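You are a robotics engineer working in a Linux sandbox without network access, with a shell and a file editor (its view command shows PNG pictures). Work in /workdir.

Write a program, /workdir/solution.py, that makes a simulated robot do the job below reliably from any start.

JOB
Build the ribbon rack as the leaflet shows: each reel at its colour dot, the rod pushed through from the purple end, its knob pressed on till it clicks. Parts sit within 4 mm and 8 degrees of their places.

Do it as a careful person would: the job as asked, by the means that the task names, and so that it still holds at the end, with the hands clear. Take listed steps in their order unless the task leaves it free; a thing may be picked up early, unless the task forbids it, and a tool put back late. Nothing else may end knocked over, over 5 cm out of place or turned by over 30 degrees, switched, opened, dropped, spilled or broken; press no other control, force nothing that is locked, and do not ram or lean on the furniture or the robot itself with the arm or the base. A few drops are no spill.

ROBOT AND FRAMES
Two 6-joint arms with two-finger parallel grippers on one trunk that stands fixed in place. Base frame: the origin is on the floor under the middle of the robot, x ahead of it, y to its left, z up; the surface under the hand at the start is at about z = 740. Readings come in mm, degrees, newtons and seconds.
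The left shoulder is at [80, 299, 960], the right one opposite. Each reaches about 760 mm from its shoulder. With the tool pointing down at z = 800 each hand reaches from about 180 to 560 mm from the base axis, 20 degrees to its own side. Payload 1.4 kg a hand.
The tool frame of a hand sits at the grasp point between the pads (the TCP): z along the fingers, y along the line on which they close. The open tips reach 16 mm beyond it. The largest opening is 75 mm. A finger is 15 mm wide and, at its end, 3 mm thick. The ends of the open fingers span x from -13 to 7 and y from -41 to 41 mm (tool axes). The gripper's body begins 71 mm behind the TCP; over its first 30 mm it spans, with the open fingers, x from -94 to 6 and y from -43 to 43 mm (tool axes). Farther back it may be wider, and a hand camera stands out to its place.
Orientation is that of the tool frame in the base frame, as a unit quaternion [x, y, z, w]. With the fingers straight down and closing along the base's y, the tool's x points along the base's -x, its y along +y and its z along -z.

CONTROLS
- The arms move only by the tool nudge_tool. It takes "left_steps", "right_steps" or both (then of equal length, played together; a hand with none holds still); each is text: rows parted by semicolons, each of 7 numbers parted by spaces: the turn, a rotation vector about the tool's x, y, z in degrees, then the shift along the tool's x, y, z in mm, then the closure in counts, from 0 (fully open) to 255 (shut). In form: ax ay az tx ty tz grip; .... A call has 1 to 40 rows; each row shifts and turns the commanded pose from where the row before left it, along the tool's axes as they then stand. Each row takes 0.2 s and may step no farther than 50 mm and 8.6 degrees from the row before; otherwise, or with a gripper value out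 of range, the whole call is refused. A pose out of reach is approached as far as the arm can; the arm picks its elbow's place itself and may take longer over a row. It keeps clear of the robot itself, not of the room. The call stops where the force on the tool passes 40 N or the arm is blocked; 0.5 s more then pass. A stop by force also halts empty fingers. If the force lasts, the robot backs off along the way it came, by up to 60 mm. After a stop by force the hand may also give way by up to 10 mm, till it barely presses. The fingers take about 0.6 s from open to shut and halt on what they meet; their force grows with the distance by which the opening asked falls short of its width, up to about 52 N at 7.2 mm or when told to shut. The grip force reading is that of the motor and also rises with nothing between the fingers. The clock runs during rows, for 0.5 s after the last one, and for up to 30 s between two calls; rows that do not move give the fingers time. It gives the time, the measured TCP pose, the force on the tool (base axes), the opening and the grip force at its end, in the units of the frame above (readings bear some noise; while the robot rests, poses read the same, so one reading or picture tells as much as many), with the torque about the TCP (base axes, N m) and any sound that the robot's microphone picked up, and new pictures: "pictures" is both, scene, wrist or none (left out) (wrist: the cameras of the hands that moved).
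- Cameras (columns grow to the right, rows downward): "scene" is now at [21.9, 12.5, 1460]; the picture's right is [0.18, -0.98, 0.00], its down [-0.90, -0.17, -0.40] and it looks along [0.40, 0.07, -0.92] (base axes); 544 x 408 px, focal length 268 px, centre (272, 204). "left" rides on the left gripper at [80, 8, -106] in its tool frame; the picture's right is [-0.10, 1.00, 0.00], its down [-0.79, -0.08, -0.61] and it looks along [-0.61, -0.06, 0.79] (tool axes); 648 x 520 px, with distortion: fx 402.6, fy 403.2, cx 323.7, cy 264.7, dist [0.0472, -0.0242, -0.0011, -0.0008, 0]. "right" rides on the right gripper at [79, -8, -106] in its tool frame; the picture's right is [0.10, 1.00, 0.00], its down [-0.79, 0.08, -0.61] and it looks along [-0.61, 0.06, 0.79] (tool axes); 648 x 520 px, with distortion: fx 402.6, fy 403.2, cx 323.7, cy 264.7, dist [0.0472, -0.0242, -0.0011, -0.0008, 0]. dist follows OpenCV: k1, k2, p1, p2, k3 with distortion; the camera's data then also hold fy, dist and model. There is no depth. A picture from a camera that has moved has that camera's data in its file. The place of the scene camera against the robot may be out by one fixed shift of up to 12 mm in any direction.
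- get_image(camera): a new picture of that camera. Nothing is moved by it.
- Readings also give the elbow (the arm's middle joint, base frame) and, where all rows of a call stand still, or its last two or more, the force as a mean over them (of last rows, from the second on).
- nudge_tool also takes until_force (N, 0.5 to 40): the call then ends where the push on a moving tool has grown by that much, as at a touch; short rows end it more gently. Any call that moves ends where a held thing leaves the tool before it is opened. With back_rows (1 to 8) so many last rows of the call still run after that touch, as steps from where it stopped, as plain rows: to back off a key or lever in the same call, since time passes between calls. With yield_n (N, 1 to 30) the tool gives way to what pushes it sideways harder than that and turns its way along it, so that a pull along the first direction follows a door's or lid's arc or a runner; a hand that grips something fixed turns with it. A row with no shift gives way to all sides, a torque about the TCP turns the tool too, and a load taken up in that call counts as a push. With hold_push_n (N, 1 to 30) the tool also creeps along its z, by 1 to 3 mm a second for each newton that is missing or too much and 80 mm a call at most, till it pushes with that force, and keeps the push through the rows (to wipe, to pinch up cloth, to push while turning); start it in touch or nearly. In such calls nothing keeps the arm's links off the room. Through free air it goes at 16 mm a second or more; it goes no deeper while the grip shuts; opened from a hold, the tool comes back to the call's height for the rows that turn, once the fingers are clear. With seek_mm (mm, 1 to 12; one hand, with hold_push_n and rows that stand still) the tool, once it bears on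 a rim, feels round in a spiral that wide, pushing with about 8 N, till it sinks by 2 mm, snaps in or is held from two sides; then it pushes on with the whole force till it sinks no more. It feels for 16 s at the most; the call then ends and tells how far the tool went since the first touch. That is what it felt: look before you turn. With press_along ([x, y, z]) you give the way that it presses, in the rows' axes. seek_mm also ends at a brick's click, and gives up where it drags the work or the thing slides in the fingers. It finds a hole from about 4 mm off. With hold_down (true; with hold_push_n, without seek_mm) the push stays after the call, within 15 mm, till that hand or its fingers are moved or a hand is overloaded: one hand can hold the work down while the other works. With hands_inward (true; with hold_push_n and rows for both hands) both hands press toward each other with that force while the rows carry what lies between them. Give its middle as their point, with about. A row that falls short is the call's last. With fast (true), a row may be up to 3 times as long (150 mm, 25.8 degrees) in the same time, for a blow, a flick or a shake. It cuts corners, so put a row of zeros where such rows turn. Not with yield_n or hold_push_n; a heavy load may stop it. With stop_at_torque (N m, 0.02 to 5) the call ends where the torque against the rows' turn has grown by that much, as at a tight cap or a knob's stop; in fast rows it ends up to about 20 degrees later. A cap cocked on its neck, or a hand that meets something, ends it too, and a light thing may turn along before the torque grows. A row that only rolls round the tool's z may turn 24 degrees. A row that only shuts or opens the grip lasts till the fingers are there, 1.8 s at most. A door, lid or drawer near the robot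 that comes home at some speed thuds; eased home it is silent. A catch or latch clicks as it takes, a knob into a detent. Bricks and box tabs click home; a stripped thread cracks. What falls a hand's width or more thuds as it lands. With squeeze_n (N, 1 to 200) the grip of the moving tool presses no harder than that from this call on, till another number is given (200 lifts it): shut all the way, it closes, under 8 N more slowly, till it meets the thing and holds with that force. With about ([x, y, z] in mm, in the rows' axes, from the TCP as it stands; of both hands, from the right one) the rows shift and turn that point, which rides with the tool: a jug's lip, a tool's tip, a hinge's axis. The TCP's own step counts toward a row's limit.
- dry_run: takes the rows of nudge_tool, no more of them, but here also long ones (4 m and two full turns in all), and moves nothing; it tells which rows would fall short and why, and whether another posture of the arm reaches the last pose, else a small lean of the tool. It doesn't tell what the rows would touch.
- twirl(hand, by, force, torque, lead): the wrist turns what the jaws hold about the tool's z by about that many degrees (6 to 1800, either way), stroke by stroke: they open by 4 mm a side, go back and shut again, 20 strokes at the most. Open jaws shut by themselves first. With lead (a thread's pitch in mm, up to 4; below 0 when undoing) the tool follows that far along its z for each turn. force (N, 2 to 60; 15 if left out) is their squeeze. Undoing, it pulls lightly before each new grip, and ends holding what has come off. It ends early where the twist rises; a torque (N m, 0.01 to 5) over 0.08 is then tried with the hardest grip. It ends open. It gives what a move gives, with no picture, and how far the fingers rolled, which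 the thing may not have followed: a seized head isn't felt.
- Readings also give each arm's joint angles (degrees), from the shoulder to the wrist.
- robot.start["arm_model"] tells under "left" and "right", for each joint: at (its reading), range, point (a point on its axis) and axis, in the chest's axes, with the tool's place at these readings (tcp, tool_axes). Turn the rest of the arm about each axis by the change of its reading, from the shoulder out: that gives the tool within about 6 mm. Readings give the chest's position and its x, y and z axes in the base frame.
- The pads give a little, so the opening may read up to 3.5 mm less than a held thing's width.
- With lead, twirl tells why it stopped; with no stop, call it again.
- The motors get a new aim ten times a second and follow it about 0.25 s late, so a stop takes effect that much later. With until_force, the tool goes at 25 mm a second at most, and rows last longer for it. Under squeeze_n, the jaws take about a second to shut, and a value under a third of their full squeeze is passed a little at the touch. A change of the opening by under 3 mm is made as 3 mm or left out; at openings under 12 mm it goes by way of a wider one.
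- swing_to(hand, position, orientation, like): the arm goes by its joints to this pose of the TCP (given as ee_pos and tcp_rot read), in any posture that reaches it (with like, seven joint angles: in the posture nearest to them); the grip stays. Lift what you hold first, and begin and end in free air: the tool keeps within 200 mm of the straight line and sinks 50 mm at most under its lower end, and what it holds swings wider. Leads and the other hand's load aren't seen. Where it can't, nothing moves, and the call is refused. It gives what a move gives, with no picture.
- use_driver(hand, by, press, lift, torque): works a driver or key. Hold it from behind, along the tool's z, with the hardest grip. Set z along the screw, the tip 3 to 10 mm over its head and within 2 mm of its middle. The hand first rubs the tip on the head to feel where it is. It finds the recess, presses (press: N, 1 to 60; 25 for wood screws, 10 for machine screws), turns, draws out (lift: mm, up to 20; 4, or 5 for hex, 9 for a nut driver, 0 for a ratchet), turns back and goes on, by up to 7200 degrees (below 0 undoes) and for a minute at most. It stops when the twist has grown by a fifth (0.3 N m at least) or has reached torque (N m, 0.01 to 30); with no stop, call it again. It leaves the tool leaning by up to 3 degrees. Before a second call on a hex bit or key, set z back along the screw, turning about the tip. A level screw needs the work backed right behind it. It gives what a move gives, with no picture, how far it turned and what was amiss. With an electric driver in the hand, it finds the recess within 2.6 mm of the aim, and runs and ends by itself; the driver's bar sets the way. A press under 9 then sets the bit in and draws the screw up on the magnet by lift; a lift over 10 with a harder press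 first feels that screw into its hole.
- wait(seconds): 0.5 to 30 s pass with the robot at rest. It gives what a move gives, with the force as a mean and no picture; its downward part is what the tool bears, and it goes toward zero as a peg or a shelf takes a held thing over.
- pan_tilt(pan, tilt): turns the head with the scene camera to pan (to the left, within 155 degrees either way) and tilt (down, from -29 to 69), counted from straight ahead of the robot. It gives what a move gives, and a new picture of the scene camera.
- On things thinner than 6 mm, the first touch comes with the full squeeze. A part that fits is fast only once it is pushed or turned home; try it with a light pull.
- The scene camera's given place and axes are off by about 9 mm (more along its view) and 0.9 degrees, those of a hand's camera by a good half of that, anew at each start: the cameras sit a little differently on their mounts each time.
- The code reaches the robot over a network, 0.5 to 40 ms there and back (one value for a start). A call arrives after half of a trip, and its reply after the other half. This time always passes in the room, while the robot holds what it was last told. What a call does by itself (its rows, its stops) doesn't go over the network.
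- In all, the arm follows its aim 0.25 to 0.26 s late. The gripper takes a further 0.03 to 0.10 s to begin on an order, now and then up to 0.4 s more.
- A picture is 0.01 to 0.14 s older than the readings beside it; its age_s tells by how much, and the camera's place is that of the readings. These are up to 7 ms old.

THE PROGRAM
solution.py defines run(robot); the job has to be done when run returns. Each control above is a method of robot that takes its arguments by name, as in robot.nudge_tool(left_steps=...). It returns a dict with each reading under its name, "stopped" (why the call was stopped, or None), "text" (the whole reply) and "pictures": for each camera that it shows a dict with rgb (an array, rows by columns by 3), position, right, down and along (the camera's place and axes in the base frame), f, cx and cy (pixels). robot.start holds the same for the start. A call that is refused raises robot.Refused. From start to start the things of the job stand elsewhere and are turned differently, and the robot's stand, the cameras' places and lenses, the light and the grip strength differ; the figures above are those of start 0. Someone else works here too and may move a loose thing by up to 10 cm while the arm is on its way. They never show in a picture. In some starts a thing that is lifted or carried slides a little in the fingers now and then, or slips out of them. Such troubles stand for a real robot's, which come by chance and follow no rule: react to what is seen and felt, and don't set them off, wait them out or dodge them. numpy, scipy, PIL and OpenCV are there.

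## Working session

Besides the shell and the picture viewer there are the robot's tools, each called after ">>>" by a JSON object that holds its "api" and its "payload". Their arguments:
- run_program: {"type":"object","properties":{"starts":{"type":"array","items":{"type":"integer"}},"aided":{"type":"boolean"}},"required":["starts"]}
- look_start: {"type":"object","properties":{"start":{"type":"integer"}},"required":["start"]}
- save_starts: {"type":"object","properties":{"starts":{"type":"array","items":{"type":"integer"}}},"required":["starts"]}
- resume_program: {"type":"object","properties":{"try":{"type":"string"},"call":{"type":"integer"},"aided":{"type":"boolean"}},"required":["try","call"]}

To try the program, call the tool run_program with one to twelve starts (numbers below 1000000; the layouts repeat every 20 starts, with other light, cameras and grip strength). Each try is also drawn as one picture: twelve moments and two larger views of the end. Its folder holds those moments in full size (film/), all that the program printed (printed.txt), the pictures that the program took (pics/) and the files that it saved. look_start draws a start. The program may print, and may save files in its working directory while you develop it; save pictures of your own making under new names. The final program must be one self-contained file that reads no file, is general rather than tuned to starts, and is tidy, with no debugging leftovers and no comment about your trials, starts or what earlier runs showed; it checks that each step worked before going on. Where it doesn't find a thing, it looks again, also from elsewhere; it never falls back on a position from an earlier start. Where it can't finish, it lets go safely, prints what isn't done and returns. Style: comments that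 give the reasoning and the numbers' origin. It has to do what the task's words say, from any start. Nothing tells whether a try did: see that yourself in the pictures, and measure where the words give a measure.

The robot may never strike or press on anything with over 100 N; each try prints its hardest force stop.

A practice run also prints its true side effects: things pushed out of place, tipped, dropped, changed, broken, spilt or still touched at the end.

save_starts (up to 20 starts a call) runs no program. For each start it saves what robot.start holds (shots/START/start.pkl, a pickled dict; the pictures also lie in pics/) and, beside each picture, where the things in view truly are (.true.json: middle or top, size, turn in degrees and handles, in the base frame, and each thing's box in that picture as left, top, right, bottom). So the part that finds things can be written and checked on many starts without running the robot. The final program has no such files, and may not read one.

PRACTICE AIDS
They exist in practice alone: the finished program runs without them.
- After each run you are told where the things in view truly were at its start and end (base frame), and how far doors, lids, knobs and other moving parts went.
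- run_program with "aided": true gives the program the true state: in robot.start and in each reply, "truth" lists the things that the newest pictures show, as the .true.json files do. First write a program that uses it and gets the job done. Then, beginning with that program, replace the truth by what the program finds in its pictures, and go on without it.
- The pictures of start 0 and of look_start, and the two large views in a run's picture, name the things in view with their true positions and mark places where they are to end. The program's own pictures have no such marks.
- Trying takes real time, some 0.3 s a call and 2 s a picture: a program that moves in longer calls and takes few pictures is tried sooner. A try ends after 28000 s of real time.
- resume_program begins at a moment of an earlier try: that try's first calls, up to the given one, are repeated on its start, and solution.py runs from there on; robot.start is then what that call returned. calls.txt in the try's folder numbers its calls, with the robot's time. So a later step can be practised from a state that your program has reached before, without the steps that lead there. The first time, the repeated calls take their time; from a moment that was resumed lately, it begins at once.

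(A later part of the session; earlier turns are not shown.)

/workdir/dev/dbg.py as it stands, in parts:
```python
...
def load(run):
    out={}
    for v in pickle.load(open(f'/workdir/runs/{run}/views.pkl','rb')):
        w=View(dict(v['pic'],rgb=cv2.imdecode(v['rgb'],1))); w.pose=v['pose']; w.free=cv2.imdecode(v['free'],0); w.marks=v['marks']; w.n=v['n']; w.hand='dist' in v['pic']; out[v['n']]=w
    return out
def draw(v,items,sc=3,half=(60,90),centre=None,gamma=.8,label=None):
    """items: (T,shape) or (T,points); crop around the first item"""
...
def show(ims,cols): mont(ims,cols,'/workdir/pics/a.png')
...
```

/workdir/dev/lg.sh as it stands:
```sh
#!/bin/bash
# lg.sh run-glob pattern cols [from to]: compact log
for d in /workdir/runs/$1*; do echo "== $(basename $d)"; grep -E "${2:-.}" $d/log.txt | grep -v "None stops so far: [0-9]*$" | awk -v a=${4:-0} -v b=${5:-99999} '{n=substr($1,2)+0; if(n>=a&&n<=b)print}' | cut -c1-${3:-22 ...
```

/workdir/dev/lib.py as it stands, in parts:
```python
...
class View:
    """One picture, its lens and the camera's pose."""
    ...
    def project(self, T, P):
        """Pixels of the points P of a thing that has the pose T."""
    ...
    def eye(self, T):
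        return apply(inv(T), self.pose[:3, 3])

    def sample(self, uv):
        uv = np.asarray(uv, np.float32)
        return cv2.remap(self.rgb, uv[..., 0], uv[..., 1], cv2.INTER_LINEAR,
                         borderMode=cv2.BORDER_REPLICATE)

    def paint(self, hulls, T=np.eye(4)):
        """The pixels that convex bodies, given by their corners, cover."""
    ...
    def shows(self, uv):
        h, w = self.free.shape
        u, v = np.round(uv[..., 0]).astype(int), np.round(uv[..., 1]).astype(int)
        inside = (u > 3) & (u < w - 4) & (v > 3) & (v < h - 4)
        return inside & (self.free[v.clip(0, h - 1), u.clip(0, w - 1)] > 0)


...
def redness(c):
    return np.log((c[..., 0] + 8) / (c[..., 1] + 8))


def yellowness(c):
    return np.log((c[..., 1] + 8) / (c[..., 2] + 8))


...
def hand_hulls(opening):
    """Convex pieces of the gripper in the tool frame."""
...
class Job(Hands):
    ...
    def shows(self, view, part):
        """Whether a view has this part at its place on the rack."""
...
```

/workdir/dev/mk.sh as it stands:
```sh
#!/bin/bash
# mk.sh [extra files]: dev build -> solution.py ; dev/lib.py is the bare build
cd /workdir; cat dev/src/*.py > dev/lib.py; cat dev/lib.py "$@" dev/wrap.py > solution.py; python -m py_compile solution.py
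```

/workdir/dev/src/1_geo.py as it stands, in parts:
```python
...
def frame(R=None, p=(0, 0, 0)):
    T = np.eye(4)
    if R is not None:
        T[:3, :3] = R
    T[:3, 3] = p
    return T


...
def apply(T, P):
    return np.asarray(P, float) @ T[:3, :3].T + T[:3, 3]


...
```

View /workdir/pics/a.png

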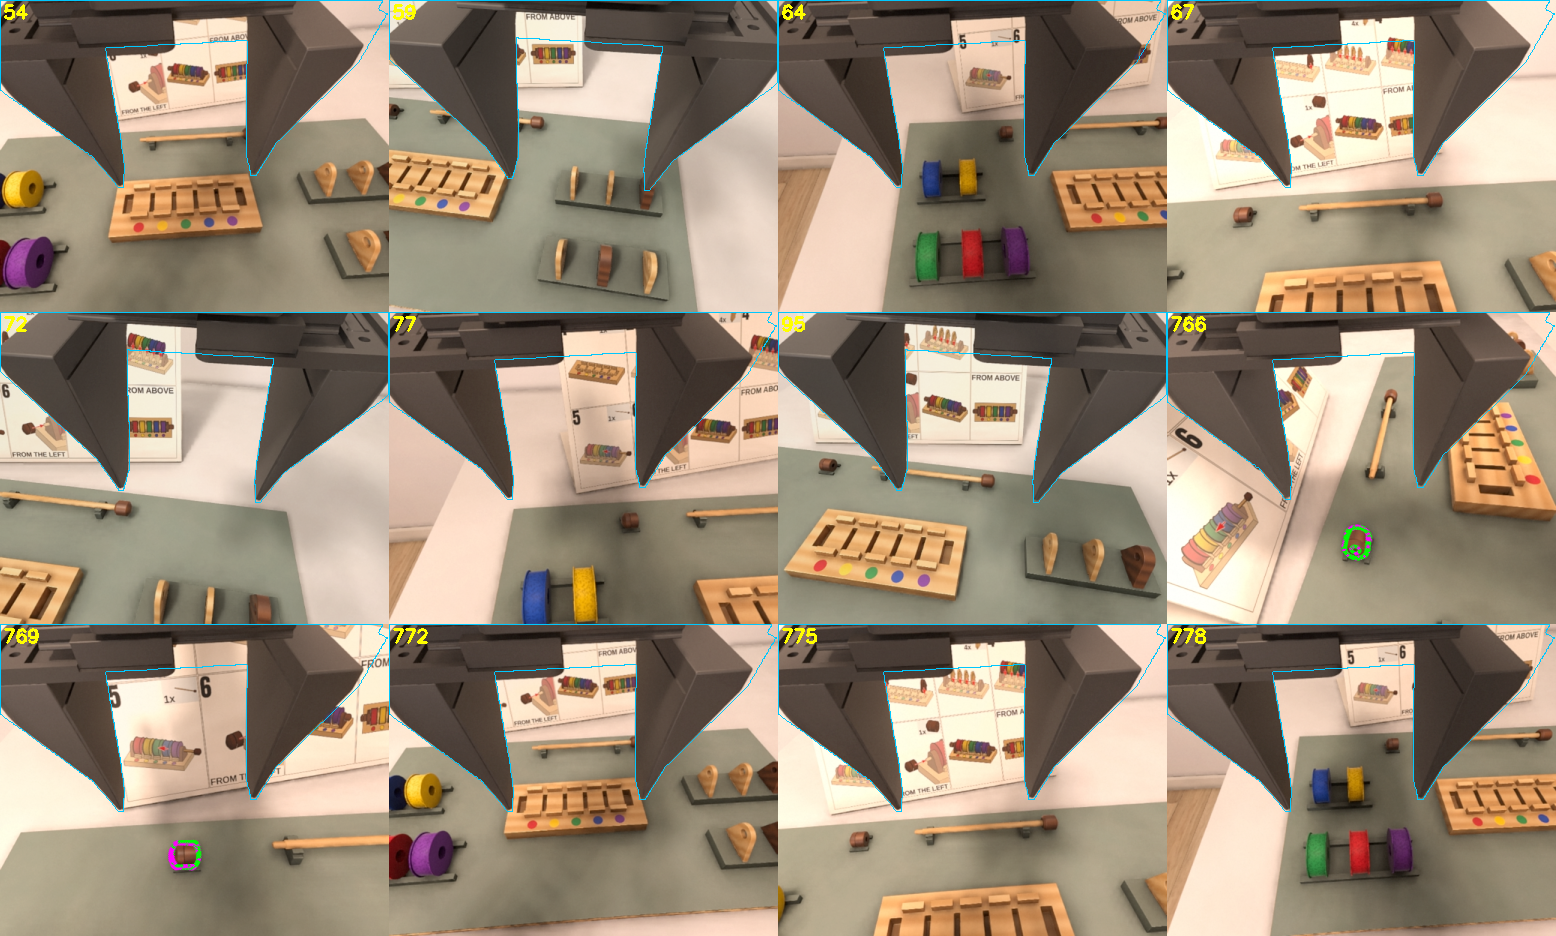

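```bash
cd /workdir; cat dev/src/2_vision.py; cat dev/src/1_geo.py; ls shots | tr '\n' ' '; ls runs | tr '\n' ' '
```

```text
# ---------------------------------------------------------------- pictures

class View:
    """One picture, its lens and the camera's pose."""

    def __init__(self, picture):
        self.rgb = np.asarray(picture['rgb'], np.float32)
        self.f = np.array([picture['f'], picture.get('fy', picture['f'])], float)
        self.c = np.array([picture['cx'], picture['cy']], float)
        self.dist = np.array(picture.get('dist', np.zeros(5)), float)
        axes = np.array([picture['right'], picture['down'], picture['along']], float).T
        self.pose = frame(Rotation.from_matrix(axes).as_matrix(), picture['position'])
        self.free = np.ones(self.rgb.shape[:2], np.uint8)   # 0 where the hand hides the view

    def project(self, T, P):
        """Pixels of the points P of a thing that has the pose T."""
        P = apply(inv(self.pose) @ T, P)
        xy = np.clip(P[..., :2] / np.maximum(P[..., 2:], 1), -1.6, 1.6)
        x, y = xy[..., 0], xy[..., 1]
        k1, k2, p1, p2, k3 = self.dist
        r = x * x + y * y
        g = 1 + r * (k1 + r * (k2 + r * k3))
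        return self.c + self.f * np.stack([x * g + 2 * p1 * x * y + p2 * (r + 2 * x * x),
                                           y * g + 2 * p2 * x * y + p1 * (r + 2 * y * y)], -1)

    def rays(self, uv):
        lens = np.array([[self.f[0], 0, self.c[0]], [0, self.f[1], self.c[1]], [0, 0, 1]])
        xy = cv2.undistortPoints(np.asarray(uv, float).reshape(-1, 1, 2), lens, self.dist)[:, 0]
        return unit(np.c_[xy, np.ones(len(xy))]) @ self.pose[:3, :3].T

    def at_height(self, uv, z):
        d = self.rays(uv)
        return self.pose[:3, 3] + d * (z - self.pose[2, 3]) / np.minimum(d[:, 2:], -.02)

    def eye(self, T):
        return apply(inv(T), self.pose[:3, 3])

    def sample(self, uv):
        uv = np.asarray(uv, np.float32)
        return cv2.remap(self.rgb, uv[..., 0], uv[..., 1], cv2.INTER_LINEAR,
                         borderMode=cv2.BORDER_REPLICATE)

    def paint(self, hulls, T=np.eye(4)):
        """The pixels that convex bodies, given by their corners, cover."""
        mask = np.zeros_like(self.free)
        for hull in hulls:
            if apply(inv(self.pose) @ T, hull)[:, 2].min() > 1:
                corners = np.round(16 * self.project(T, hull)).astype(np.int32)
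                cv2.fillConvexPoly(mask, cv2.convexHull(corners), 1, cv2.LINE_8, 4)
        return mask

    def without(self, hulls, T=np.eye(4)):
        """This view less what these bodies hide."""
        view = copy.copy(self)
        view.free = self.free & ~cv2.dilate(self.paint(hulls, T), np.ones((5, 5), np.uint8))
        return view

    def shows(self, uv):
        h, w = self.free.shape
        u, v = np.round(uv[..., 0]).astype(int), np.round(uv[..., 1]).astype(int)
        inside = (u > 3) & (u < w - 4) & (v > 3) & (v < h - 4)
        return inside & (self.free[v.clip(0, h - 1), u.clip(0, w - 1)] > 0)


# Ratios of the colour channels hardly change with shade; the 8 keeps dark noise down.

def redness(c):
    return np.log((c[..., 0] + 8) / (c[..., 1] + 8))


def yellowness(c):
    return np.log((c[..., 1] + 8) / (c[..., 2] + 8))


def light(c):
    return np.log(c.mean(-1) + 8)


def warmth(c):
    return redness(c) + .5 * yellowness(c)


def chroma(c):
    return np.hypot(redness(c), yellowness(c))


def woodiness(c):
    r, y = redness(c), yellowness(c)
    glare = ramp(c[..., 0], 235, 248)     # in bright light pale wood clips to yellow or white
    return np.maximum(ramp(r, .03, .12) * ramp(r, .9, .75) * ramp(y, .05, .15), glare) * ramp(y, .95, .8)


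def hue_step(a, b):
    return np.hypot(redness(a) - redness(b), yellowness(a) - yellowness(b))


# How well the colours inside (i) and outside (o) suit an edge of each kind, from 0 to 1.
WOOD, PALE, DARK, SLOT, DOT, REEL, FINGER, HOLE = range(8)
SUITS = {
    WOOD: lambda i, o: np.maximum(ramp(warmth(i) - warmth(o), .04, .2),
                                  ramp(hue_step(i, o), .4, .6) * woodiness(i)),
    PALE: lambda i, o: np.maximum(SUITS[WOOD](i, o), ramp(light(i) - light(o), .05, .25)
                                  * woodiness(i) * (1 - .5 * woodiness(o))),
    DARK: lambda i, o: np.maximum(SUITS[WOOD](i, o), ramp(light(o) - light(i), .2, .5) * woodiness(i)),
    SLOT: lambda i, o: ramp(light(o) - light(i), .03, .25) * ramp(warmth(i), .2, .35),
    DOT: lambda i, o: ramp(hue_step(i, o), .1, .25) * ramp(light(i) - light(o), -1.2, -.9),
    REEL: lambda i, o: np.maximum(ramp(chroma(i), .25, .45) * ramp(hue_step(i, o), .15, .35),
                                  ramp(chroma(i), .08, .2) * ramp(light(o) - light(i), .3, .7) * .6),
    FINGER: lambda i, o: (ramp(chroma(i), .35, .2) * ramp(light(i), 5.1, 4.8)
                          * ramp(abs(light(o) - light(i)) + 2 * hue_step(i, o), .05, .4)),
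    HOLE: lambda i, o: ramp(abs(light(o) - light(i)) + hue_step(i, o), .03, .2),
}


def suits(kind, inner, outer):
    out = np.zeros(inner.shape[:-1])
    for k in np.unique(kind):
        out[kind == k] = SUITS[k](inner[kind == k], outer[kind == k])
    return out


def outline_in(view, T, shape):
    """The shape's edge points, their pixels, their outward normals there, and their kinds."""
    P, along, outward, kind = shape(view.eye(T))
    uv = view.project(T, P)
    n = unit((view.project(T, P + .2 * along) - uv)[:, ::-1] * [1, -1])
    n *= np.where(np.sum(n * (view.project(T, P + .2 * outward) - uv), 1) < 0, -1, 1)[:, None]
    return P, uv, n, kind


def find_edges(view, T, shape, reach):
    """Looks across the expected outline, reach pixels either way, for the best edge."""
    P, uv, n, kind = outline_in(view, T, shape)
    s = np.arange(-reach - 3, reach + 3.01, .5)
    across = uv[:, None] + s[:, None] * n[:, None]
    along = (n[:, ::-1] * [1, -1])[:, None]
    strip = np.mean([view.sample(across + k * along) for k in range(-2, 3)], 0)
    slope = norm(strip[:, 2:] - strip[:, :-2])[:, 4:-4]
    before, here, after = slope[:, :-2], slope[:, 1:-1], slope[:, 2:]
    m, s = here.shape[1], s[6:-6]
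    inner = (strip[:, :m] + strip[:, 2:m + 2]) / 2
    outer = (strip[:, 10:m + 10] + strip[:, 12:m + 12]) / 2
    score = ((here >= before) & (here > after)) * suits(kind, inner, outer)
    score *= np.sqrt(ramp(here / (inner + outer + 1).mean(-1), .015, .15))
    score *= 1 - .5 * (s / reach) ** 2
    best = np.arange(len(uv)), score.argmax(1)
    a, b, c = before[best], here[best], after[best]
    offset = s[best[1]] + np.clip(.25 * (a - c) / np.minimum(a - 2 * b + c, -1e-6), -.5, .5)
    seen = view.shows(uv)
    return P[seen], (uv + offset[:, None] * n)[seen], n[seen], score[best][seen]


class Fit:
    """Fits a thing's pose to its edges; sights are pairs of a view and a shape.

    spread is how far the pose may lie from prior (3 x mm, 3 x degrees, in the thing's axes);
    it settles what the views leave open. Afterwards count is the number of outline points that
    lie on an edge, and share their part of all those that are shown."""

    def __init__(self, sights, T, spread, reaches=(8, 5, 3, 2), prior=None):
        prior, spread = T if prior is None else prior, np.array(spread, float)
        for reach in reaches:
            edges = [find_edges(view, T, shape, reach) for view, shape in sights]
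            score = np.concatenate([e[3] for e in edges])

            def misses(T):
                return np.concatenate([np.sum((view.project(T, P) - uv) * n, 1)
                                       for (view, _), (P, uv, n, _) in zip(sights, edges)])

            for i in range(3):
                miss = misses(T)
                J = np.array([misses(T @ step) - miss for step in SMALL_STEPS]).T / .01
                w = score / (1 + (miss / max(.6, reach / (1.5 + i))) ** 2) ** 2 / (1 + reach / 4) ** 2
                H = J.T @ (J * w[:, None]) + np.diag(spread ** -2)
                pull = J.T @ (w * miss) + six(inv(prior) @ T) / spread ** 2
                T = T @ twist(-np.linalg.solve(H, pull))
        self.pose = T
        self.count = int(np.sum((abs(misses(T)) < 1) & (score > .15)))
        self.shown = len(score)
        self.share = self.count / max(1, self.shown)


SMALL_STEPS = [twist(x) for x in .01 * np.eye(6)]


def grid(*spans):
    """All combinations of values from -a to a in steps of b, for each (a, b)."""
    axes = [np.arange(-a, a + .01, b) for a, b in spans]
    return np.stack(np.meshgrid(*axes), -1).reshape(-1, len(spans))


def best_of(sights, T, poses):
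    """Of poses near T, the one whose outline suits the pictures best."""
    total = 0
    for view, shape in sights:
        P, _, n, kind = outline_in(view, T, shape)
        uv = view.project(np.eye(4), np.einsum('kij,pj->pki', poses[:, :3, :3], P) + poses[:, :3, 3])
        score = suits(kind, view.sample(uv - 2.5 * n[:, None]), view.sample(uv + 2.5 * n[:, None]))
        total = total + (score * view.shows(uv)).sum(0)
    return poses[np.argmax(total)]


def best_shift(sights, T, *spans):
    """The best pose on a grid of shifts along the first camera's axes."""
    steps = grid(*spans) @ sights[0][0].pose[:3, :3].T
    poses = np.tile(T, (len(steps), 1, 1))
    poses[:, :3, 3] += steps
    return best_of(sights, T, poses)


import copy
import functools
import re

import cv2
import numpy as np
from scipy.optimize import least_squares
from scipy.spatial.transform import Rotation

X, Y, Z = np.eye(3)


# ---------------------------------------------------------------- geometry
# Poses are 4 x 4 matrices; lengths are in mm and angles in degrees.

def frame(R=None, p=(0, 0, 0)):
    T = np.eye(4)
    if R is not None:
        T[:3, :3] = R
    T[:3, 3] = p
    return T


def shift(*p):
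    return frame(None, np.ravel(p))


def turn(v):
    return frame(Rotation.from_rotvec(np.radians(v)).as_matrix())


def twist(x):
    return shift(x[:3]) @ turn(x[3:])


def inv(T):
    return frame(T[:3, :3].T, -T[:3, :3].T @ T[:3, 3])


def apply(T, P):
    return np.asarray(P, float) @ T[:3, :3].T + T[:3, 3]


def angles(T):
    return np.degrees(Rotation.from_matrix(T[:3, :3]).as_rotvec())


def six(T):
    return np.r_[T[:3, 3], angles(T)]


def gap(A, B):
    """Shift and turn, in the outer frame's axes, that take pose B to pose A."""
    return np.r_[A[:3, 3] - B[:3, 3], angles(A @ inv(B))]


def norm(v):
    return np.linalg.norm(v, axis=-1)


def unit(v):
    v = np.asarray(v, float)
    return v / np.maximum(norm(v), 1e-9)[..., None]


def ramp(x, zero, one):
    return np.clip((x - zero) / (one - zero), 0, 1)


def between(A, B, s):
    return frame((A @ turn(s * angles(inv(A) @ B)))[:3, :3], (1 - s) * A[:3, 3] + s * B[:3, 3])


def hand_down(yaw=0., lean=0., pitch=0.):
    """Fingers down with the camera towards the robot; then leant away from the camera,
    turned about the vertical, and pitched so that the fingers point forward."""
    return turn(-pitch * Y) @ turn(yaw * Z) @ turn(-lean * Y) @ turn(180 * Y)


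0 1 10 11 12 13 14 15 16 17 18 19 2 3 4 5 6 7 8 9 002_start0 003_start0 004_start0 005_start0 006_start0 006_start1 006_start3 007_start1 008_start1 008_start4 009_start1 010_start0 010_start1 010_start16 011_start1 012_start0 012_start16 013_start0 013_start1 013_start11 014_start0 015_start0 016_start0 017_start0 018_start0 019_start2 019_start3 019_start4 019_start5 019_start6 019_start7 020_start22 020_start23 020_start26 020_start31 020_start36 020_start37 020_start48 020_start59 021_start24 021_start29 021_start31 021_start37 021_start40 021_start42 022_start29 022_start31 022_start40 022_start42 022_start43 022_start44 022_start45 022_start52 023_start52 024_start60 024_start62 024_start63 024_start66 024_start69 024_start71 024_start72 024_start77 025_start100 025_start101 025_start102 025_start103 025_start104 025_start105 025_start108 025_start117 026_start120 026_start121 026_start123 026_start124 026_start126 026_start131 
```

```bash
cd /workdir; dev/mk.sh >/dev/null; cat dev/py; cat dev/helpers.py 2>/dev/null | head -60; ls dev
```

```text
#!/bin/bash
# run a python script from stdin with dev helpers
cd /workdir; (echo "import sys; sys.path.insert(0,'/workdir/dev')"; echo "from dbg import *"; cat) > /tmp/_p.py; python /tmp/_p.py
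basic.py
bundle.py
cal.pkl
cal_0.pkl
cal_1.pkl
cal_11.pkl
calall.pkl
core.py
dbg.py
ed.py
exp1.py
exp2.py
exp3.py
exp4.py
exp5.py
exp_drop.py
expbase.py
finger.pkl
j.pkl
kin.py
lg.sh
lib.py
m.py
mk.sh
models.py
plot.py
py
res.sh
src
src_ctx3
src_ctx4
src_ctx5
src_ctx6
t1.py
t10.py
t11.py
t12.py
t13.py
t14.py
t2.py
t20.py
t21.py
t22.py
t23.py
t24.py
t25.py
t26.py
t27.py
t28.py
t3.py
t30.py
t31.py
t32.py
t33.py
t34.py
t35.py
t36.py
t37.py
t38.py
t39.py
t4.py
t40.py
t41.py
t42.py
t43.py
t5.py
t6.py
t7.py
t8.py
t9.py
v.py
vis.py
wrap.py
```

>>> {"api": "save_starts", "payload": {"starts": [200,201,202,203,204,205,206,207,208,209,210,211,212,213,214,215,216,217,218,219]}}

```text
shots/200: start.pkl, pics/000_scene.true.json, pics/000_right.true.json, pics/000_left.true.json
shots/201: start.pkl, pics/000_scene.true.json, pics/000_right.true.json, pics/000_left.true.json
shots/202: start.pkl, pics/000_scene.true.json, pics/000_right.true.json, pics/000_left.true.json
shots/203: start.pkl, pics/000_scene.true.json, pics/000_right.true.json, pics/000_left.true.json
shots/204: start.pkl, pics/000_scene.true.json, pics/000_right.true.json, pics/000_left.true.json
shots/205: start.pkl, pics/000_scene.true.json, pics/000_right.true.json, pics/000_left.true.json
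shots/206: start.pkl, pics/000_scene.true.json, pics/000_right.true.json, pics/000_left.true.json
shots/207: start.pkl, pics/000_scene.true.json, pics/000_right.true.json, pics/000_left.true.json
shots/208: start.pkl, pics/000_scene.true.json, pics/000_right.true.json, pics/000_left.true.json
shots/209: start.pkl, pics/000_scene.true.json, pics/000_right.true.json, pics/000_left.true.json
shots/210: start.pkl, pics/000_scene.true.json, pics/000_right.true.json, pics/000_left.true.json
shots/211: start.pkl, pics/000_scene.true.json, pics/000_right.true.json, pics/000_left.true.json
shots/212: start.pkl, pics/000_scene.true.json, pics/000_right.true.json, pics/000_left.true.json
shots/213: start.pkl, pics/000_scene.true.json, pics/000_right.true.json, pics/000_left.true.json
shots/214: start.pkl, pics/000_scene.true.json, pics/000_right.true.json, pics/000_left.true.json
shots/215: start.pkl, pics/000_scene.true.json, pics/000_right.true.json, pics/000_left.true.json
shots/216: start.pkl, pics/000_scene.true.json, pics/000_right.true.json, pics/000_left.true.json
shots/217: start.pkl, pics/000_scene.true.json, pics/000_right.true.json, pics/000_left.true.json
shots/218: start.pkl, pics/000_scene.true.json, pics/000_right.true.json, pics/000_left.true.json
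shots/219: start.pkl, pics/000_scene.true.json, pics/000_right.true.json, pics/000_left.true.json
```

```bash
cd /workdir; cat dev/dbg.py; dev/py <<'P'
import glob,pickle,os
def ry(c): return redness(c),yellowness(c)
rows=[]
for d in sorted(glob.glob('shots/*'),key=lambda s:int(s.split('/')[1])):
    st=pickle.load(open(d+'/start.pkl','rb'))
    out=[]
    for side in 'left','right':
        v=View(st['pictures'][side])
        T=frame(Rotation.from_quat(st[side+'_tcp_rot']).as_matrix(),st[side+'_ee_pos'])
        m=v.paint([apply(T,h) for h in hand_hulls(75)[:4]])
        m=cv2.erode(m,np.ones((41,41),np.uint8))>0
        px=v.rgb[m]
        f=np.median(px,0)
        out+= [*ry(f),f.mean()]
    rows.append(out)
rows=np.array(rows); np.set_printoptions(precision=2,suppress=True,linewidth=200)
R=np.r_[rows[:,:3],rows[:,3:]]
print('min',R.min(0),'max',R.max(0),'mean',R.mean(0),'sd',R.std(0))
print(np.corrcoef(rows.T))
P
```

```text
import pickle,sys
sys.path.insert(0,'/workdir/dev')
from lib import *
from bundle import mont
np.set_printoptions(suppress=True,precision=2,linewidth=200)
def load(run):
    out={}
    for v in pickle.load(open(f'/workdir/runs/{run}/views.pkl','rb')):
        w=View(dict(v['pic'],rgb=cv2.imdecode(v['rgb'],1))); w.pose=v['pose']; w.free=cv2.imdecode(v['free'],0); w.marks=v['marks']; w.n=v['n']; w.hand='dist' in v['pic']; out[v['n']]=w
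    return out
def draw(v,items,sc=3,half=(60,90),centre=None,gamma=.8,label=None):
    """items: (T,shape) or (T,points); crop around the first item"""
    im=cv2.resize((255*(v.rgb/255.)**gamma).astype(np.uint8),None,fx=sc,fy=sc,interpolation=cv2.INTER_CUBIC if sc>1 else cv2.INTER_AREA)
    for T,sh in items:
        if callable(sh):
            P,e,n,w=find_edges(v,T,sh,2); uv=v.project(T,P); good=(abs(np.sum((uv-e)*n,1))<1)&(w>.15)
        else: uv=v.project(T,sh); good=np.ones(len(uv),bool)
        if centre is None and len(uv): centre=(uv.min(0)+uv.max(0))/2
        for p,g in zip(uv,good): cv2.circle(im,tuple(np.round(((p+.5)*sc-.5)*16).astype(int)),18,(0,255,0) if g else (255,0,255),-1,cv2.LINE_AA,4)
    if half: im=cv2.getRectSubPix(im,(int(2*half[0]*sc),int(2*half[1]*sc)),tuple(float(round(c*sc)) for c in centre))
    im=np.ascontiguousarray(im[::-1,::-1,::-1]); cv2.putText(im,str(label or v.n),(3,18),0,.6,(0,255,255),2); return im
def show(ims,cols): mont(ims,cols,'/workdir/pics/a.png')
import lib as _lib, re, glob
LOG=[]
_lib.log=lambda *a: LOG.append(a)
KN={k.name:k for k in [END_PLATE,DIVIDER,ROD,KNOB,*REELS.values()]}
_S={}
def state(run,n):
    if run not in _S: _S[run]=pickle.load(open(f'/workdir/runs/{run}/states.pkl','rb'))
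    st=pickle.loads(_S[run][n])
    def part(p):
        if p is None: return None
        q=Part.__new__(Part); q.__dict__.update(p[1]); q.kind=KN[p[0]]; return q
    class R: start=st['reading']
    j=Job(R); j.__dict__.update(st['rest']); j.built=[part(p) for p in st['built']]; j.loose=[part(p) for p in st['loose']]
    for a,d in zip(j.arms,st['arms']): a.__dict__.update(d); a.part=part(d['part'])
    return j
def calls(run,pat): return [(int(re.match(r'\[(\d+)',l)[1]),l) for l in open(f'/workdir/runs/{run}/log.txt') if re.search(pat,l) and l[0]=='[']
min [-0.15 -0.09 29.  ] max [ 0.16  0.15 75.  ] mean [ 0.08  0.07 47.86] sd [ 0.05  0.04 10.19]
[[ 1.    0.81 -0.32  0.52  0.56 -0.  ]
 [ 0.81  1.   -0.34  0.48  0.77  0.07]
 [-0.32 -0.34  1.   -0.14 -0.03  0.39]
 [ 0.52  0.48 -0.14  1.    0.64 -0.14]
 [ 0.56  0.77 -0.03  0.64  1.   -0.05]
 [-0.    0.07  0.39 -0.14 -0.05  1.  ]]
```

```bash
cd /workdir; dev/py <<'P'
import glob,pickle,os
def ry(c): return redness(c),yellowness(c)
seen=set(); rows=[]
for d in sorted(glob.glob('runs/02[0-6]_*')):
    s=d.split('start')[1]
    if s in seen or not os.path.exists(d+'/views.pkl'): continue
    V=pickle.load(open(d+'/views.pkl','rb'))
    if len(V)<18 or V[0]['n']!=0: continue
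    seen.add(s)
    out={}
    for k,vv in enumerate(V[:17]):
        w=View(dict(vv['pic'],rgb=cv2.imdecode(vv['rgb'],1))); w.pose=vv['pose']; w.free=cv2.imdecode(vv['free'],0)
        if k<2 or not vv['marks']: continue
        side='L' if w.c[0] is not None and k<10 else 'R'
        T=vv['marks'][-1][2]; w.pose=vv['marks'][-1][3]
        ring=np.array([[x,y,-17.5] for x in range(-110,111,5) for y in range(-150,151,5) if abs(x)>70 or abs(y)>125])
        uv=w.project(T,ring); ok=w.shows(uv)
        c=w.sample(uv[ok][None])[0]
        m=cv2.erode(1-w.free,np.ones((41,41),np.uint8))>0
        f=w.rgb[m]
        top=np.array([[x,y,0] for x in range(28,42,3) for y in range(-95,95,5)]); uv=w.project(T,top); t=w.sample(uv[w.shows(uv)][None])[0]
        out.setdefault(side,[]).append([np.median(redness(c)),np.median(yellowness(c)),np.median(c),np.median(redness(f)),np.median(yellowness(f)),np.median(redness(t)),np.median(yellowness(t)),np.median(t[:,0])])
    L,R=np.array(out['L']),np.array(out['R'])
    rows+= [np.median(L,0),np.median(R,0)]
    print(s.ljust(4),np.median(L,0),np.median(R,0),np.ptp(L,0)[:2])
rows=np.array(rows); print(rows.mean(0),rows.std(0)); print((rows[:,:2]-rows[:,3:5]).std(0),(rows[:,:2]-rows[:,5:7]).std(0))
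P
```

```text
23   [ -0.06   0.14 115.82   0.07   0.09   0.29   0.5  166.88] [ -0.07   0.12 130.     0.06   0.08   0.28   0.48 177.11] [0.   0.02]
26   [ -0.04   0.15 123.95   0.07   0.09   0.32   0.51 169.98] [ -0.05   0.16 109.83   0.06   0.1    0.29   0.5  193.81] [0.   0.01]
36   [ -0.05   0.11 135.39   0.08   0.07   0.28   0.44 182.26] [ -0.09   0.1  141.98   0.04   0.06   0.24   0.42 184.9 ] [0.   0.01]
48   [ -0.05   0.15 152.37   0.09   0.11   0.28   0.46 205.24] [ -0.05   0.15 148.25   0.08   0.11   0.26   0.46 234.75] [0.01 0.  ]
24   [ -0.05   0.16 138.39   0.07   0.1    0.28   0.48 190.71] [ -0.08   0.11 155.     0.05   0.06   0.23   0.43 239.54] [0.   0.01]
29   [ -0.04   0.17 131.46   0.09   0.11   0.3    0.51 196.28] [ -0.01   0.18 137.78   0.11   0.12   0.3    0.5  228.89] [0.   0.01]
31   [  0.01   0.16 120.35   0.14   0.11   0.37   0.52 170.73] [ -0.06   0.12 143.     0.07   0.08   0.3    0.48 193.49] [0.   0.01]
37   [ -0.     0.12 140.28   0.12   0.07   0.31   0.44 217.74] [ -0.05   0.1  155.67   0.07   0.04   0.25   0.41 237.75] [0.   0.01]
40   [ -0.01   0.14 134.68   0.12   0.08   0.33   0.47 202.33] [ -0.03   0.17 136.18   0.09   0.11   0.27   0.47 195.91] [0.01 0.01]
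42   [ -0.03   0.19 125.19   0.09   0.11   0.32   0.53 187.51] [ -0.     0.21 110.36   0.11   0.13   0.35   0.57 184.17] [0.01 0.01]
43   [  0.01   0.16 144.9    0.13   0.1    0.31   0.46 231.26] [ -0.01   0.15 142.96   0.1    0.09   0.29   0.45 235.47] [0. 0.]
44   [ -0.08   0.1  104.35   0.03   0.     0.27   0.44 145.54] [ -0.06   0.11 124.39   0.05   0.01   0.29   0.43 203.27] [0.01 0.  ]
45   [ -0.02   0.18 133.56   0.13   0.14   0.31   0.51 206.99] [ -0.03   0.16 132.66   0.1    0.12   0.27   0.47 206.58] [0.   0.01]
52   [ -0.03   0.11 110.28   0.1    0.04   0.32   0.45 161.09] [ -0.04   0.12 110.63   0.09   0.06   0.32   0.47 160.83] [0.   0.01]
60   [ -0.04   0.12 121.77   0.05   0.     0.29   0.44 180.12] [ -0.07   0.13 122.33   0.02   0.     0.26   0.45 184.79] [0.02 0.01]
62   [  0.01   0.19 140.38   0.15   0.14   0.33   0.5  194.87] [ -0.03   0.14 139.97   0.1    0.09   0.27   0.47 190.73] [0.01 0.  ]
63   [ -0.02   0.15 129.67   0.09   0.08   0.31   0.48 204.1 ] [ -0.04   0.14 122.23   0.08   0.08   0.28   0.47 191.61] [0.   0.01]
66   [ -0.02   0.14 125.76   0.1    0.06   0.32   0.47 205.8 ] [ -0.02   0.14 122.93   0.09   0.07   0.28   0.44 222.15] [0.   0.01]
69   [ -0.01   0.2  105.77   0.1    0.11   0.34   0.54 156.88] [  0.01   0.19 109.85   0.12   0.11   0.35   0.54 190.84] [0.   0.01]
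71   [ -0.03   0.14 135.53   0.09   0.07   0.31   0.47 206.29] [ -0.04   0.14 112.71   0.08   0.08   0.3    0.48 168.95] [0. 0.]
72   [ -0.01   0.14 121.78   0.12   0.1    0.33   0.47 190.82] [ -0.04   0.13 133.27   0.09   0.1    0.31   0.48 195.51] [0.   0.01]
77   [ -0.02   0.13 128.01   0.1    0.08   0.32   0.51 192.26] [  0.02   0.18 125.33   0.14   0.13   0.35   0.53 216.78] [0.   0.01]
100  [ -0.09   0.06 127.72   0.02  -0.02   0.26   0.4  158.3 ] [ -0.06   0.1  125.75   0.05   0.03   0.26   0.42 202.78] [0.01 0.01]
101  [  0.     0.16 119.08   0.13   0.11   0.34   0.5  188.77] [  0.     0.13 157.09   0.13   0.08   0.29   0.46 252.24] [0.01 0.  ]
102  [  0.04   0.19 152.4    0.16   0.13   0.36   0.52 231.62] [  0.01   0.17 127.73   0.13   0.11   0.36   0.53 190.65] [0.   0.01]
103  [ -0.03   0.12 133.6    0.09   0.07   0.31   0.46 194.98] [ -0.01   0.16 141.44   0.12   0.12   0.33   0.51 197.  ] [0.   0.01]
104  [ -0.01   0.16 146.87   0.12   0.11   0.31   0.48 218.48] [ -0.01   0.16 140.75   0.13   0.12   0.3    0.48 223.48] [0.   0.01]
105  [ -0.03   0.13 121.42   0.09   0.05   0.31   0.46 169.2 ] [ -0.04   0.13 128.21   0.07   0.05   0.27   0.45 210.99] [0.   0.01]
108  [ -0.03   0.17 131.5    0.09   0.1    0.3    0.5  181.29] [  0.01   0.19 152.19   0.13   0.13   0.26   0.51 251.33] [0.01 0.01]
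117  [ -0.01   0.16 114.47   0.07   0.03   0.33   0.49 163.48] [ -0.04   0.12 116.58   0.04  -0.01   0.3    0.44 202.48] [0.01 0.01]
120  [ -0.03   0.15 148.09   0.1    0.1    0.31   0.49 216.59] [ -0.04   0.11 153.51   0.09   0.06   0.28   0.44 213.68] [0.01 0.02]
121  [  0.09   0.21 125.69   0.2    0.15   0.43   0.55 192.89] [  0.01   0.17 125.41   0.13   0.12   0.34   0.51 221.94] [0. 0.]
123  [ -0.05   0.14 105.49   0.07   0.07   0.29   0.47 159.07] [ -0.02   0.16 114.36   0.11   0.1    0.32   0.49 186.  ] [0.   0.01]
124  [ -0.01   0.15 122.29   0.11   0.08   0.33   0.49 198.34] [ -0.05   0.13 119.84   0.06   0.06   0.27   0.45 207.22] [0.   0.01]
126  [ -0.03   0.14 136.94   0.09   0.09   0.31   0.49 175.79] [ -0.06   0.13 144.03   0.06   0.07   0.25   0.44 218.95] [0.   0.01]
131  [ -0.01   0.16 121.07   0.11   0.1    0.33   0.5  189.86] [ -0.05   0.15 123.01   0.07   0.09   0.28   0.48 192.34] [0.   0.01]
[ -0.03   0.15 130.05   0.09   0.08   0.3    0.48 197.41] [ 0.03  0.03 13.37  0.03  0.04  0.03  0.03 23.14]
[0.01 0.02] [0.02 0.02]
```

```bash
cd /workdir; for s in 124 126 131; do dev/lg.sh "026_start$s" "DROP|turn |short \[|TROUBLE|found|took|T new" 130 | grep -v injected | awk '!(/TROUBLE/ && seen[$3 $4 $5 $6]++>1)' | head -52; done
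```

```text
== 026_start124
[62] found divider [-78.4 -205.55 -1.5 0.55 -0.47 -179.94]
[70] took divider 5.4 [0.98 0.59 0.25 -0.02 -0.02 -0.02]
[74] DROP divider [-72.08 -194.06 70.44 -0.3 -0.14 -0.58]
[88] T new rack divider [336. -159. 790.] -91.0 0
[99] found divider [-71.27 -193.97 9.4 0.46 -0.32 0.31]
[106] took divider 5.8 [0.62 -0.02 0.51 0.02 0.16 0.17]
[136] T new rack divider [413. 19. 780.] -90.0 0
[160] found purple reel [-69.57 179.87 11.12 -0.13 -0.42 179.82]
[167] took purple reel 21.8 [-0.9 -0.41 0.46 -0.09 0.11 0.02]
[171] DROP purple reel [-46.64 103.4 85.16 0.22 -0.15 0.37]
[183] T new ribbon reel [342. 180. 766.] -44.0 15
[192] found purple reel [-66.55 145.36 -1.24 85.35 -55.5 -73.11]
[204] turn left 31.0 4.0 54.0 8 [-102.02 -28.73 9.67 8.25 0.11 0.63] [-0.01 -0.34 -0.94] [0. -0.73 -0.68]
[213] took purple reel 52.7 [-1.48 1.16 0.09 0.01 -0.21 0.02]
[235] T new ribbon reel [309. 14. 775.] -179.0 90
[238] found purple reel [-101.73 -22.59 9.43 -0.09 -0.01 -179.24]
[245] took purple reel 21.8 [-0.06 1.01 1.02 0.13 0.08 0.09]
[267] T new ribbon reel [413. -29. 794.] 180.0 90
[273] found red reel [-69.72 231.86 10.7 0.45 0.77 -179.91]
[280] took red reel 21.8 [1.15 0.03 0.65 0.01 -0.23 0.13]
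[285] DROP red reel [-32.52 128.61 34.79 -34.53 -0.59 2.46]
[298] T new ribbon reel [380. 163. 775.] -176.0 90
[313] found red reel [-30.29 128.76 10.56 0.07 0.32 -176.15]
[320] took red reel 21.8 [0.6 -0.48 1.29 -0.13 -0.29 -0.3]
[341] T new ribbon reel [413. 97. 794.] 180.0 90
[347] found knob [133.2 161.55 -5.81 -0.1 -0.22 0.81]
[355] took knob 20.7 [-0.24 0.16 -0.87 -0.01 0.21 0.08]
[359] DROP knob [112.16 157.24 80.36 -0.14 -0.03 0.14]
[371] T new end knob [521. 187. 759.] 1.0 90
[380] found knob [109.7 153.77 -6.66 0.18 -0.01 -0.41]
[388] took knob 20.7 [-0.45 0.76 0.11 -0.01 -0.22 0.43]
[429] T new end knob [306. 5. 759.] 180.0 90
[435] found rod [132.94 -28.42 -0.28 0.19 -0.01 0.09]
[446] took rod 20.4 [1.9 0.39 -2.32 -1.31 -0.26 -0.85]
[451] DROP rod [92.48 -89.88 79.01 -0.18 0.83 0.66]
[465] T new rack rod [502. -57. 756.] 10.0 92
[479] found rod [94.05 -91.28 -11.5 -2.11 0.05 -0.36]
[487] took rod 20.4 [1.17 -0.58 0.37 -0.14 0.12 -0.3]
[533] T new rack rod [528. -202. 755.] 10.0 92
[537] took divider 5.8 [0.07 -0.01 0.78 -0.36 0.19 0.36]
[541] DROP divider [-26.27 -108.83 83.23 0.79 -0.31 -0.24]
[555] T new rack divider [380. -74. 775.] -91.0 0
[566] found end plate [-78.36 -255.42 -3.27 0.44 -0.14 -179.77]
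[574] took end plate 11.6 [0.39 0.22 2.18 0.07 -0.18 0.22]
[610] T new ribbon reel [413. -25. 793.] 179.0 89
[614] TROUBLE stopped in row 6 (right hand): the arm was blocked (hand on something outside); the commanded pose is now the measur
[621] T new ribbon reel [413. -22. 794.] 180.0 90
[663] T new end plate [308. -62. 775.] -91.0 0
[666] found end plate [-102.57 -97.85 -2.34 -0. 0.21 178.8]
[685] took end plate 11.6 [1.1 0.58 1.32 -1.76 1.02 0.17]
[737] T new ribbon reel [413. -18. 794.] -164.0 97
== 026_start126
[62] found divider [-79.7 -204.85 -1.5 0.63 0.16 179.78]
[70] took divider 5.8 [-0.18 -0.17 0.32 0.08 -0.05 -0.1]
[75] DROP divider [-54. -135.63 23.06 35.32 0.45 37.72]
[89] T new rack divider [238. -32. 751.] -178.0 90
[100] found divider [-62.11 -125.3 -15.05 39.87 -102.11 -103.17]
[116] turn right 25.7 3.0 40 8 [117.98 -221.39 -4.46 0.2 -0.03 30.32] [0. 0.64 -0.77] [0.38 -0.66 -0.64]
[116] turn right -27.0 55 40 3 [118.23 -268.35 -15.62 90.2 0.27 0.23] [-0. 0.01 -1.] [-0. -0. -1.]
[122] TROUBLE the right arm does not reach there
[145] found divider [-61.94 -125.2 -14.81 39.61 -102.13 -102.89]
[161] turn right 25.7 3.0 40 8 [117.94 -221.84 -4.17 0.21 -0.05 30.25] [0. 0.64 -0.77] [0.38 -0.66 -0.64]
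[161] turn right -29.7 55 40 3 [118.14 -268.8 -15.34 90.21 0.2 0.2] [-0.23 0.26 -0.94] [0. -0.34 -0.94]
[169] TROUBLE the right arm does not reach there
[192] found divider [-61.82 -124.9 -14.88 39.47 -102.08 -102.62]
[222] TROUBLE the divider lies where no hand gets at it
[241] found divider [-62.16 -124.97 -15.15 39.7 -102.14 -103.24]
[257] turn right 25.7 3.0 40 8 [117.48 -225.64 -4.64 0.25 -0.06 30.24] [0. 0.64 -0.77] [0.38 -0.66 -0.64]
[257] turn right -29.4 55 40 3 [117.67 -272.59 -15.85 90.26 0.2 0.18] [-0.06 0.07 -1.] [-0. -0.09 -1.]
[268] took divider 0.0 [0.97 -1.73 0.07 -0.28 0.3 -0.42]
[268] TROUBLE the fingers did not get the divider
[279] T new rack divider [255. -65. 751.] -81.0 90
[290] found divider [-50.17 -160.78 -16.75 16.52 -114.75 -123.22]
[306] turn right 25.7 3.0 40 8 [117.73 -223.53 -4.73 0.3 -0.04 30.28] [0. 0.64 -0.77] [0.38 -0.66 -0.64]
[306] turn right -22.3 55 46 8 [119.96 -270.46 -15.97 90.29 0.25 0.19] [0.02 -0.02 -1.] [-0. 0.09 -1.]
[315] took divider 44.5 [-1.26 -0.57 1.24 -0.26 -0.08 -0.24]
[340] T new rack divider [430. -198. 751.] 92.0 90
[343] found divider [119.41 -274.36 -15.99 89.85 -2.01 -0.78]
[359] turn right 19.1 0.0 40 8 [119.57 -189.52 -4.56 -0.05 0.46 -179.72] [0.04 0.7 -0.71] [-0. 0.71 -0.71]
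[369] took divider 0.0 [1.17 0.79 0.35 -0.2 -0.1 0.48]
[369] TROUBLE the fingers did not get the divider
[380] T new rack divider [427. -173. 751.] 94.0 90
[391] found divider [115.42 -249.7 -15.84 89.97 0.26 -0.4]
[407] turn right 23.2 2.0 40 8 [109.5 -177.87 -3. -9.5 0.4 -179.46] [-0. 0.64 -0.77] [-0.07 0.77 -0.64]
[417] took divider 0.0 [-3.46 -2.05 1.39 -0.82 -0.16 -1.24]
[428] T new rack divider [426. -168. 751.] 92.0 90
[439] found divider [115.52 -243.65 -15.71 89.81 -1.69 -1.22]
[455] turn right 23.4 1.0 40 8 [79.2 -143.84 -4.2 -0.02 0.4 -164.7] [-0. -0.5 -0.87] [-0.22 0.84 -0.5]
[455] turn right -25.3 56 46 8 [124.21 -336.55 -16.16 0.28 -126.8 -127.4] [0.01 -0.01 -1.] [-0. 0. -1.]
[465] took divider 0.0 [0.3 -1.52 -0.34 0.98 -0.08 -0.45]
 return self.fetch(kind, plan)
[473] found divider [-79.6 -307.52 -2.84 0.05 -0.59 -179.72]
[480] took divider 5.8 [0.63 0.59 0.2 0.09 -0.31 -0.03]
[484] DROP divider [-68.04 -262.72 69.68 -0.04 -0.3 0.57]
[498] T new rack divider [279. -178. 773.] -93.0 102
[509] found divider [19.24 -257.74 -2.4 0.17 -0.13 179.96]
[517] took divider 5.8 [1.87 0.41 1.85 -0.09 -0.13 0.02]
[550] T new rack divider [313. 69. 780.] -90.0 0
[562] found purple reel [-68.36 181.71 12.13 -0.2 -0.11 179.73]
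[569] took purple reel 21.6 [-0.89 -1.04 0.64 0.02 -0.09 0.03]
[573] DROP purple reel [-40.11 84.04 84.79 -0.18 0.04 0.02]
[585] T new ribbon reel [266. 167. 793.] -180.0 90
[603] found purple reel [-43.85 83.06 25.31 -13.7 0.45 -179.28]
== 026_start131
[78] found rod [132.38 -30.61 0.5 0.11 0. 0.18]
[95] took rod 20.3 [-0.24 -0.07 1.24 0.21 0.5 0.09]
[99] DROP rod [31.34 -189.63 72.14 0.02 -15.82 -0.25]
[113] T new rack rod [678. -81. 752.] -100.0 89
[137] found rod [169.13 -116.16 -17.69 -4.06 4.69 79.94]
[167] TROUBLE the rod lies where no hand gets at it
[186] found rod [170.75 -115.91 -16.51 3.43 -3.48 80.18]
[216] TROUBLE the rod lies where no hand gets at it
[235] found rod [168.19 -116.36 -16.97 -1.61 1.34 79.97]
[284] found rod [171.14 -114.81 -17.74 2.82 -3.01 80.1]
[333] found rod [169.6 -116.14 -16.71 5.07 -5.93 80.05]
[382] found rod [169.28 -116.68 -14.67 -2.81 4.53 80.33]
[431] found rod [170.38 -116.5 -16.13 -1.77 2.86 80.15]
[469] found end plate [-78.57 -255.19 -3.06 -0.97 0.58 179.16]
[476] took end plate 11.7 [0.39 -0.69 1.95 -0.15 -0.04 -0.2]
[480] DROP end plate [-60.56 -207.26 69.43 -0.03 -1.23 -0.41]
[494] T new end plate [482. -174. 775.] -91.0 55
[505] found end plate [20.44 -305.26 -3.54 -0.18 0.21 -179.75]
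[518] took end plate 11.7 [-0.55 -0.23 -1.06 0.05 0.54 -0.3]
[546] T new end plate [514. -45. 780.] -90.0 0
[552] found divider [-79.69 -205.77 -1.04 -1.05 0.26 179.64]
[560] took divider 5.7 [0.73 0.83 -0.58 -0.07 -0.17 0.22]
[565] DROP divider [-49.37 -126.13 23.14 35.72 -0.68 24.68]
[579] T new rack divider [448. -69. 751.] -97.0 90
[590] found divider [-59.54 -116.64 -15.24 3.53 126.69 127.75]
[606] turn right 27.4 1.0 40 8 [-101.2 -37.86 -3.9 0.12 0.39 -164.93] [0. 0.64 -0.77] [-0.2 0.74 -0.64]
[606] turn right -23.9 55 46 8 [-101.2 -24.81 -14.84 90.27 0.02 0.09] [-0.03 0.09 -1.] [0. -0.09 -1.]
[625] took divider 44.2 [0.69 -1.66 1.11 -1.35 -0.11 0.76]
[647] T new rack divider [410. -3. 751.] 100.0 90
[650] found divider [-98.22 -22.38 -14.82 89.98 4. 3.02]
[664] turn left 14.8 9.0 40 8 [-113.13 -99.88 -1.4 -1.29 -11.94 -14.91] [-0. -0.64 -0.77] [-0.07 -0.77 -0.63]
[664] turn left -26.2 57 46 8 [34.59 147.36 -13.9 0.13 -126.96 -127.57] [-0.01 -0. -1.] [-0. 0. -1.]
[675] took divider 44.5 [-0.73 -0.36 -0.87 0.36 0.29 -0.34]
[700] T new rack divider [547. 196. 751.] -94.0 90
[703] found divider [34.76 151.03 -13.88 -1.68 -126.12 -126.96]
[715] turn left 16.1 9.0 40 8 [-113.13 -95.88 -1.38 -1.29 -11.94 -14.91] [-0.02 -0.64 -0.77] [-0.07 -0.77 -0.63]
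[725] took divider 0.0 [0.85 0.47 0.41 -0.02 0.62 0.8]
[725] TROUBLE the fingers did not get the divider
[734] T new rack divider [546. 176. 751.] -97.0 90
[743] found divider [33.02 131.02 -13.42 4.74 125.71 126.87]
[755] turn left 24.3 1.0 40 3 [-103.51 94.53 -2.79 0.01 -0.59 164.68] [-0. -0.71 -0.71] [0.18 0.68 -0.71]
[755] turn left -28.1 59 46 8 [-114.62 -108.33 -15.23 0.3 126.65 127.55] [-0.03 -0.08 -1.] [0. -0.09 -1.]
[766] took divider 44.5 [0.01 0.3 0.04 0.15 0.06 0.11]
[793] T new rack divider [400. -66. 751.] -95.0 90
[796] found divider [-108.54 -111.89 -15.25 0.29 126.67 127.7]
[812] turn right 17.0 6.8 40 8 [-20.82 -141.93 -4.39 0.37 -0.2 44.68] [0. 0.64 -0.77] [0.54 -0.54 -0.64]
[812] turn right -31.2 59 40 3 [-20.74 -128.85 -15.3 90.4 -0.29 -0.21] [-0. 0.17 -0.98] [-0. -0.17 -0.98]
[821] took divider 0.0 [2.6 -0.71 -1.42 0.18 -0.2 0.31]
[821] TROUBLE the fingers did not get the divider
[832] T new rack divider [402. -96. 751.] -98.0 90
[843] found divider [-107.52 -142.72 -15.28 5.11 125.25 126.32]
```

```bash
cd /workdir; dev/lg.sh 026_start120 "DROP|TROUBLE|found|T new|saw.*purple" 150 560 760 | head -20; dev/lg.sh 026_start126 "DROP|TROUBLE|found|T new|rod" 150 790 920 | head -30; dev/v.py 026_start120 | tr -d ' ' | cut -c560-760; dev/v.py 026_start126 | tr -d ' ' | cut -c800-1000
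```

```text
== 026_start120
[569] T new rack divider [315. 36. 780.] -94.0 0
[578] found purple reel [-85.22 157.07 11.47 0.22 -0.37 -175.41]
[589] DROP purple reel [-61.05 102.27 84.13 -0.61 -0.64 4.45]
[593] TROUBLE injected
[601] T new ribbon reel [176. 161. 775.] -3.0 91
[672] TROUBLE the purple reel is nowhere to be seen
[753] TROUBLE the purple reel is nowhere to be seen
== 026_start126
[799] T new end knob [444. 309. 759.] 0.0 90
[805] guess rod 0.94 [141, 147, 115] [455.99 54.16 762.54 0.1 0. -0.06]
[805] guess rod 0.88 [125, 142, 105] [459.95 53.57 754.92 -2.84 -0.04 -1.55]
[805] guess rod 0.7 [91, 102, 101] [454.51 43.37 764.75 -0.03 -0. 0.02]
[805] found rod [133.14 -30.82 0.28 0.19 -0.04 0.27]
[810] refine rod [-1.33 1.27 -4.64 0.01 -0. -0.15] 119 0.9
[813] took rod 20.2 [0.05 -0.18 -1.28 -0.32 0.1 -0.12]
[817] DROP rod [33.45 -189.67 83.73 -0.49 -0.66 0.36]
[821] TROUBLE injected
[831] T new rack rod [404. -104. 756.] 178.0 92
[842] saw ['end plate', 'rod', 'rod'] [-48.69 -263.47 2.95 -143.35 10.68 99.5]
[905] TROUBLE the rod is nowhere to be seen
,772,775,778,783,786,791,794,797,800,805,810,815,820,825,828,831,834,844,847,850,853,856,859,864,867,872,875,878,881,886,891,896,901,906,909,912,915,925,928,931,934,937,940,945,948,953,956,959,962,967,
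1034,1037,1040,1045,1048,1051,1054,1057,1060,1068,1073,1076,1079,1082,1085,1088,1093,1096,1099,1102,1107,1110,1113,1116,1119,1122,1127,1130,1133,1136,1139,1142,1150,1155,1158,1161,1164,1167,1170,1175,1
```

```bash
cd /workdir; dev/py <<'P'
V=load('026_start120'); ns=[n for n in V if 597<n<672]; print(ns)
ims=[]
for n in ns:
    v=V[n]; uv=v.project(np.eye(4),np.array([[177+8,161-12,775.]]))
    if v.shows(uv)[0] and len(ims)<4: ims.append(draw(v,[],.6,None))
V=load('026_start126'); ns=[n for n in V if 825<n<905]; print(ns)
for n in ns:
    v=V[n]; uv=v.project(np.eye(4),np.array([[404+10,-104-30,756.]]))
    if v.shows(uv)[0] and len(ims)<12: ims.append(draw(v,[],.6,None))
show(ims,4)
P
```

```text
[601, 604, 607, 610, 613, 616, 621, 624, 629, 632, 635, 638, 643, 648, 653, 658, 663, 666, 669]
[831, 836, 839, 842, 845, 848, 851, 856, 859, 862, 865, 870, 873, 876, 879, 882, 885, 890, 893, 896, 899, 902]
```

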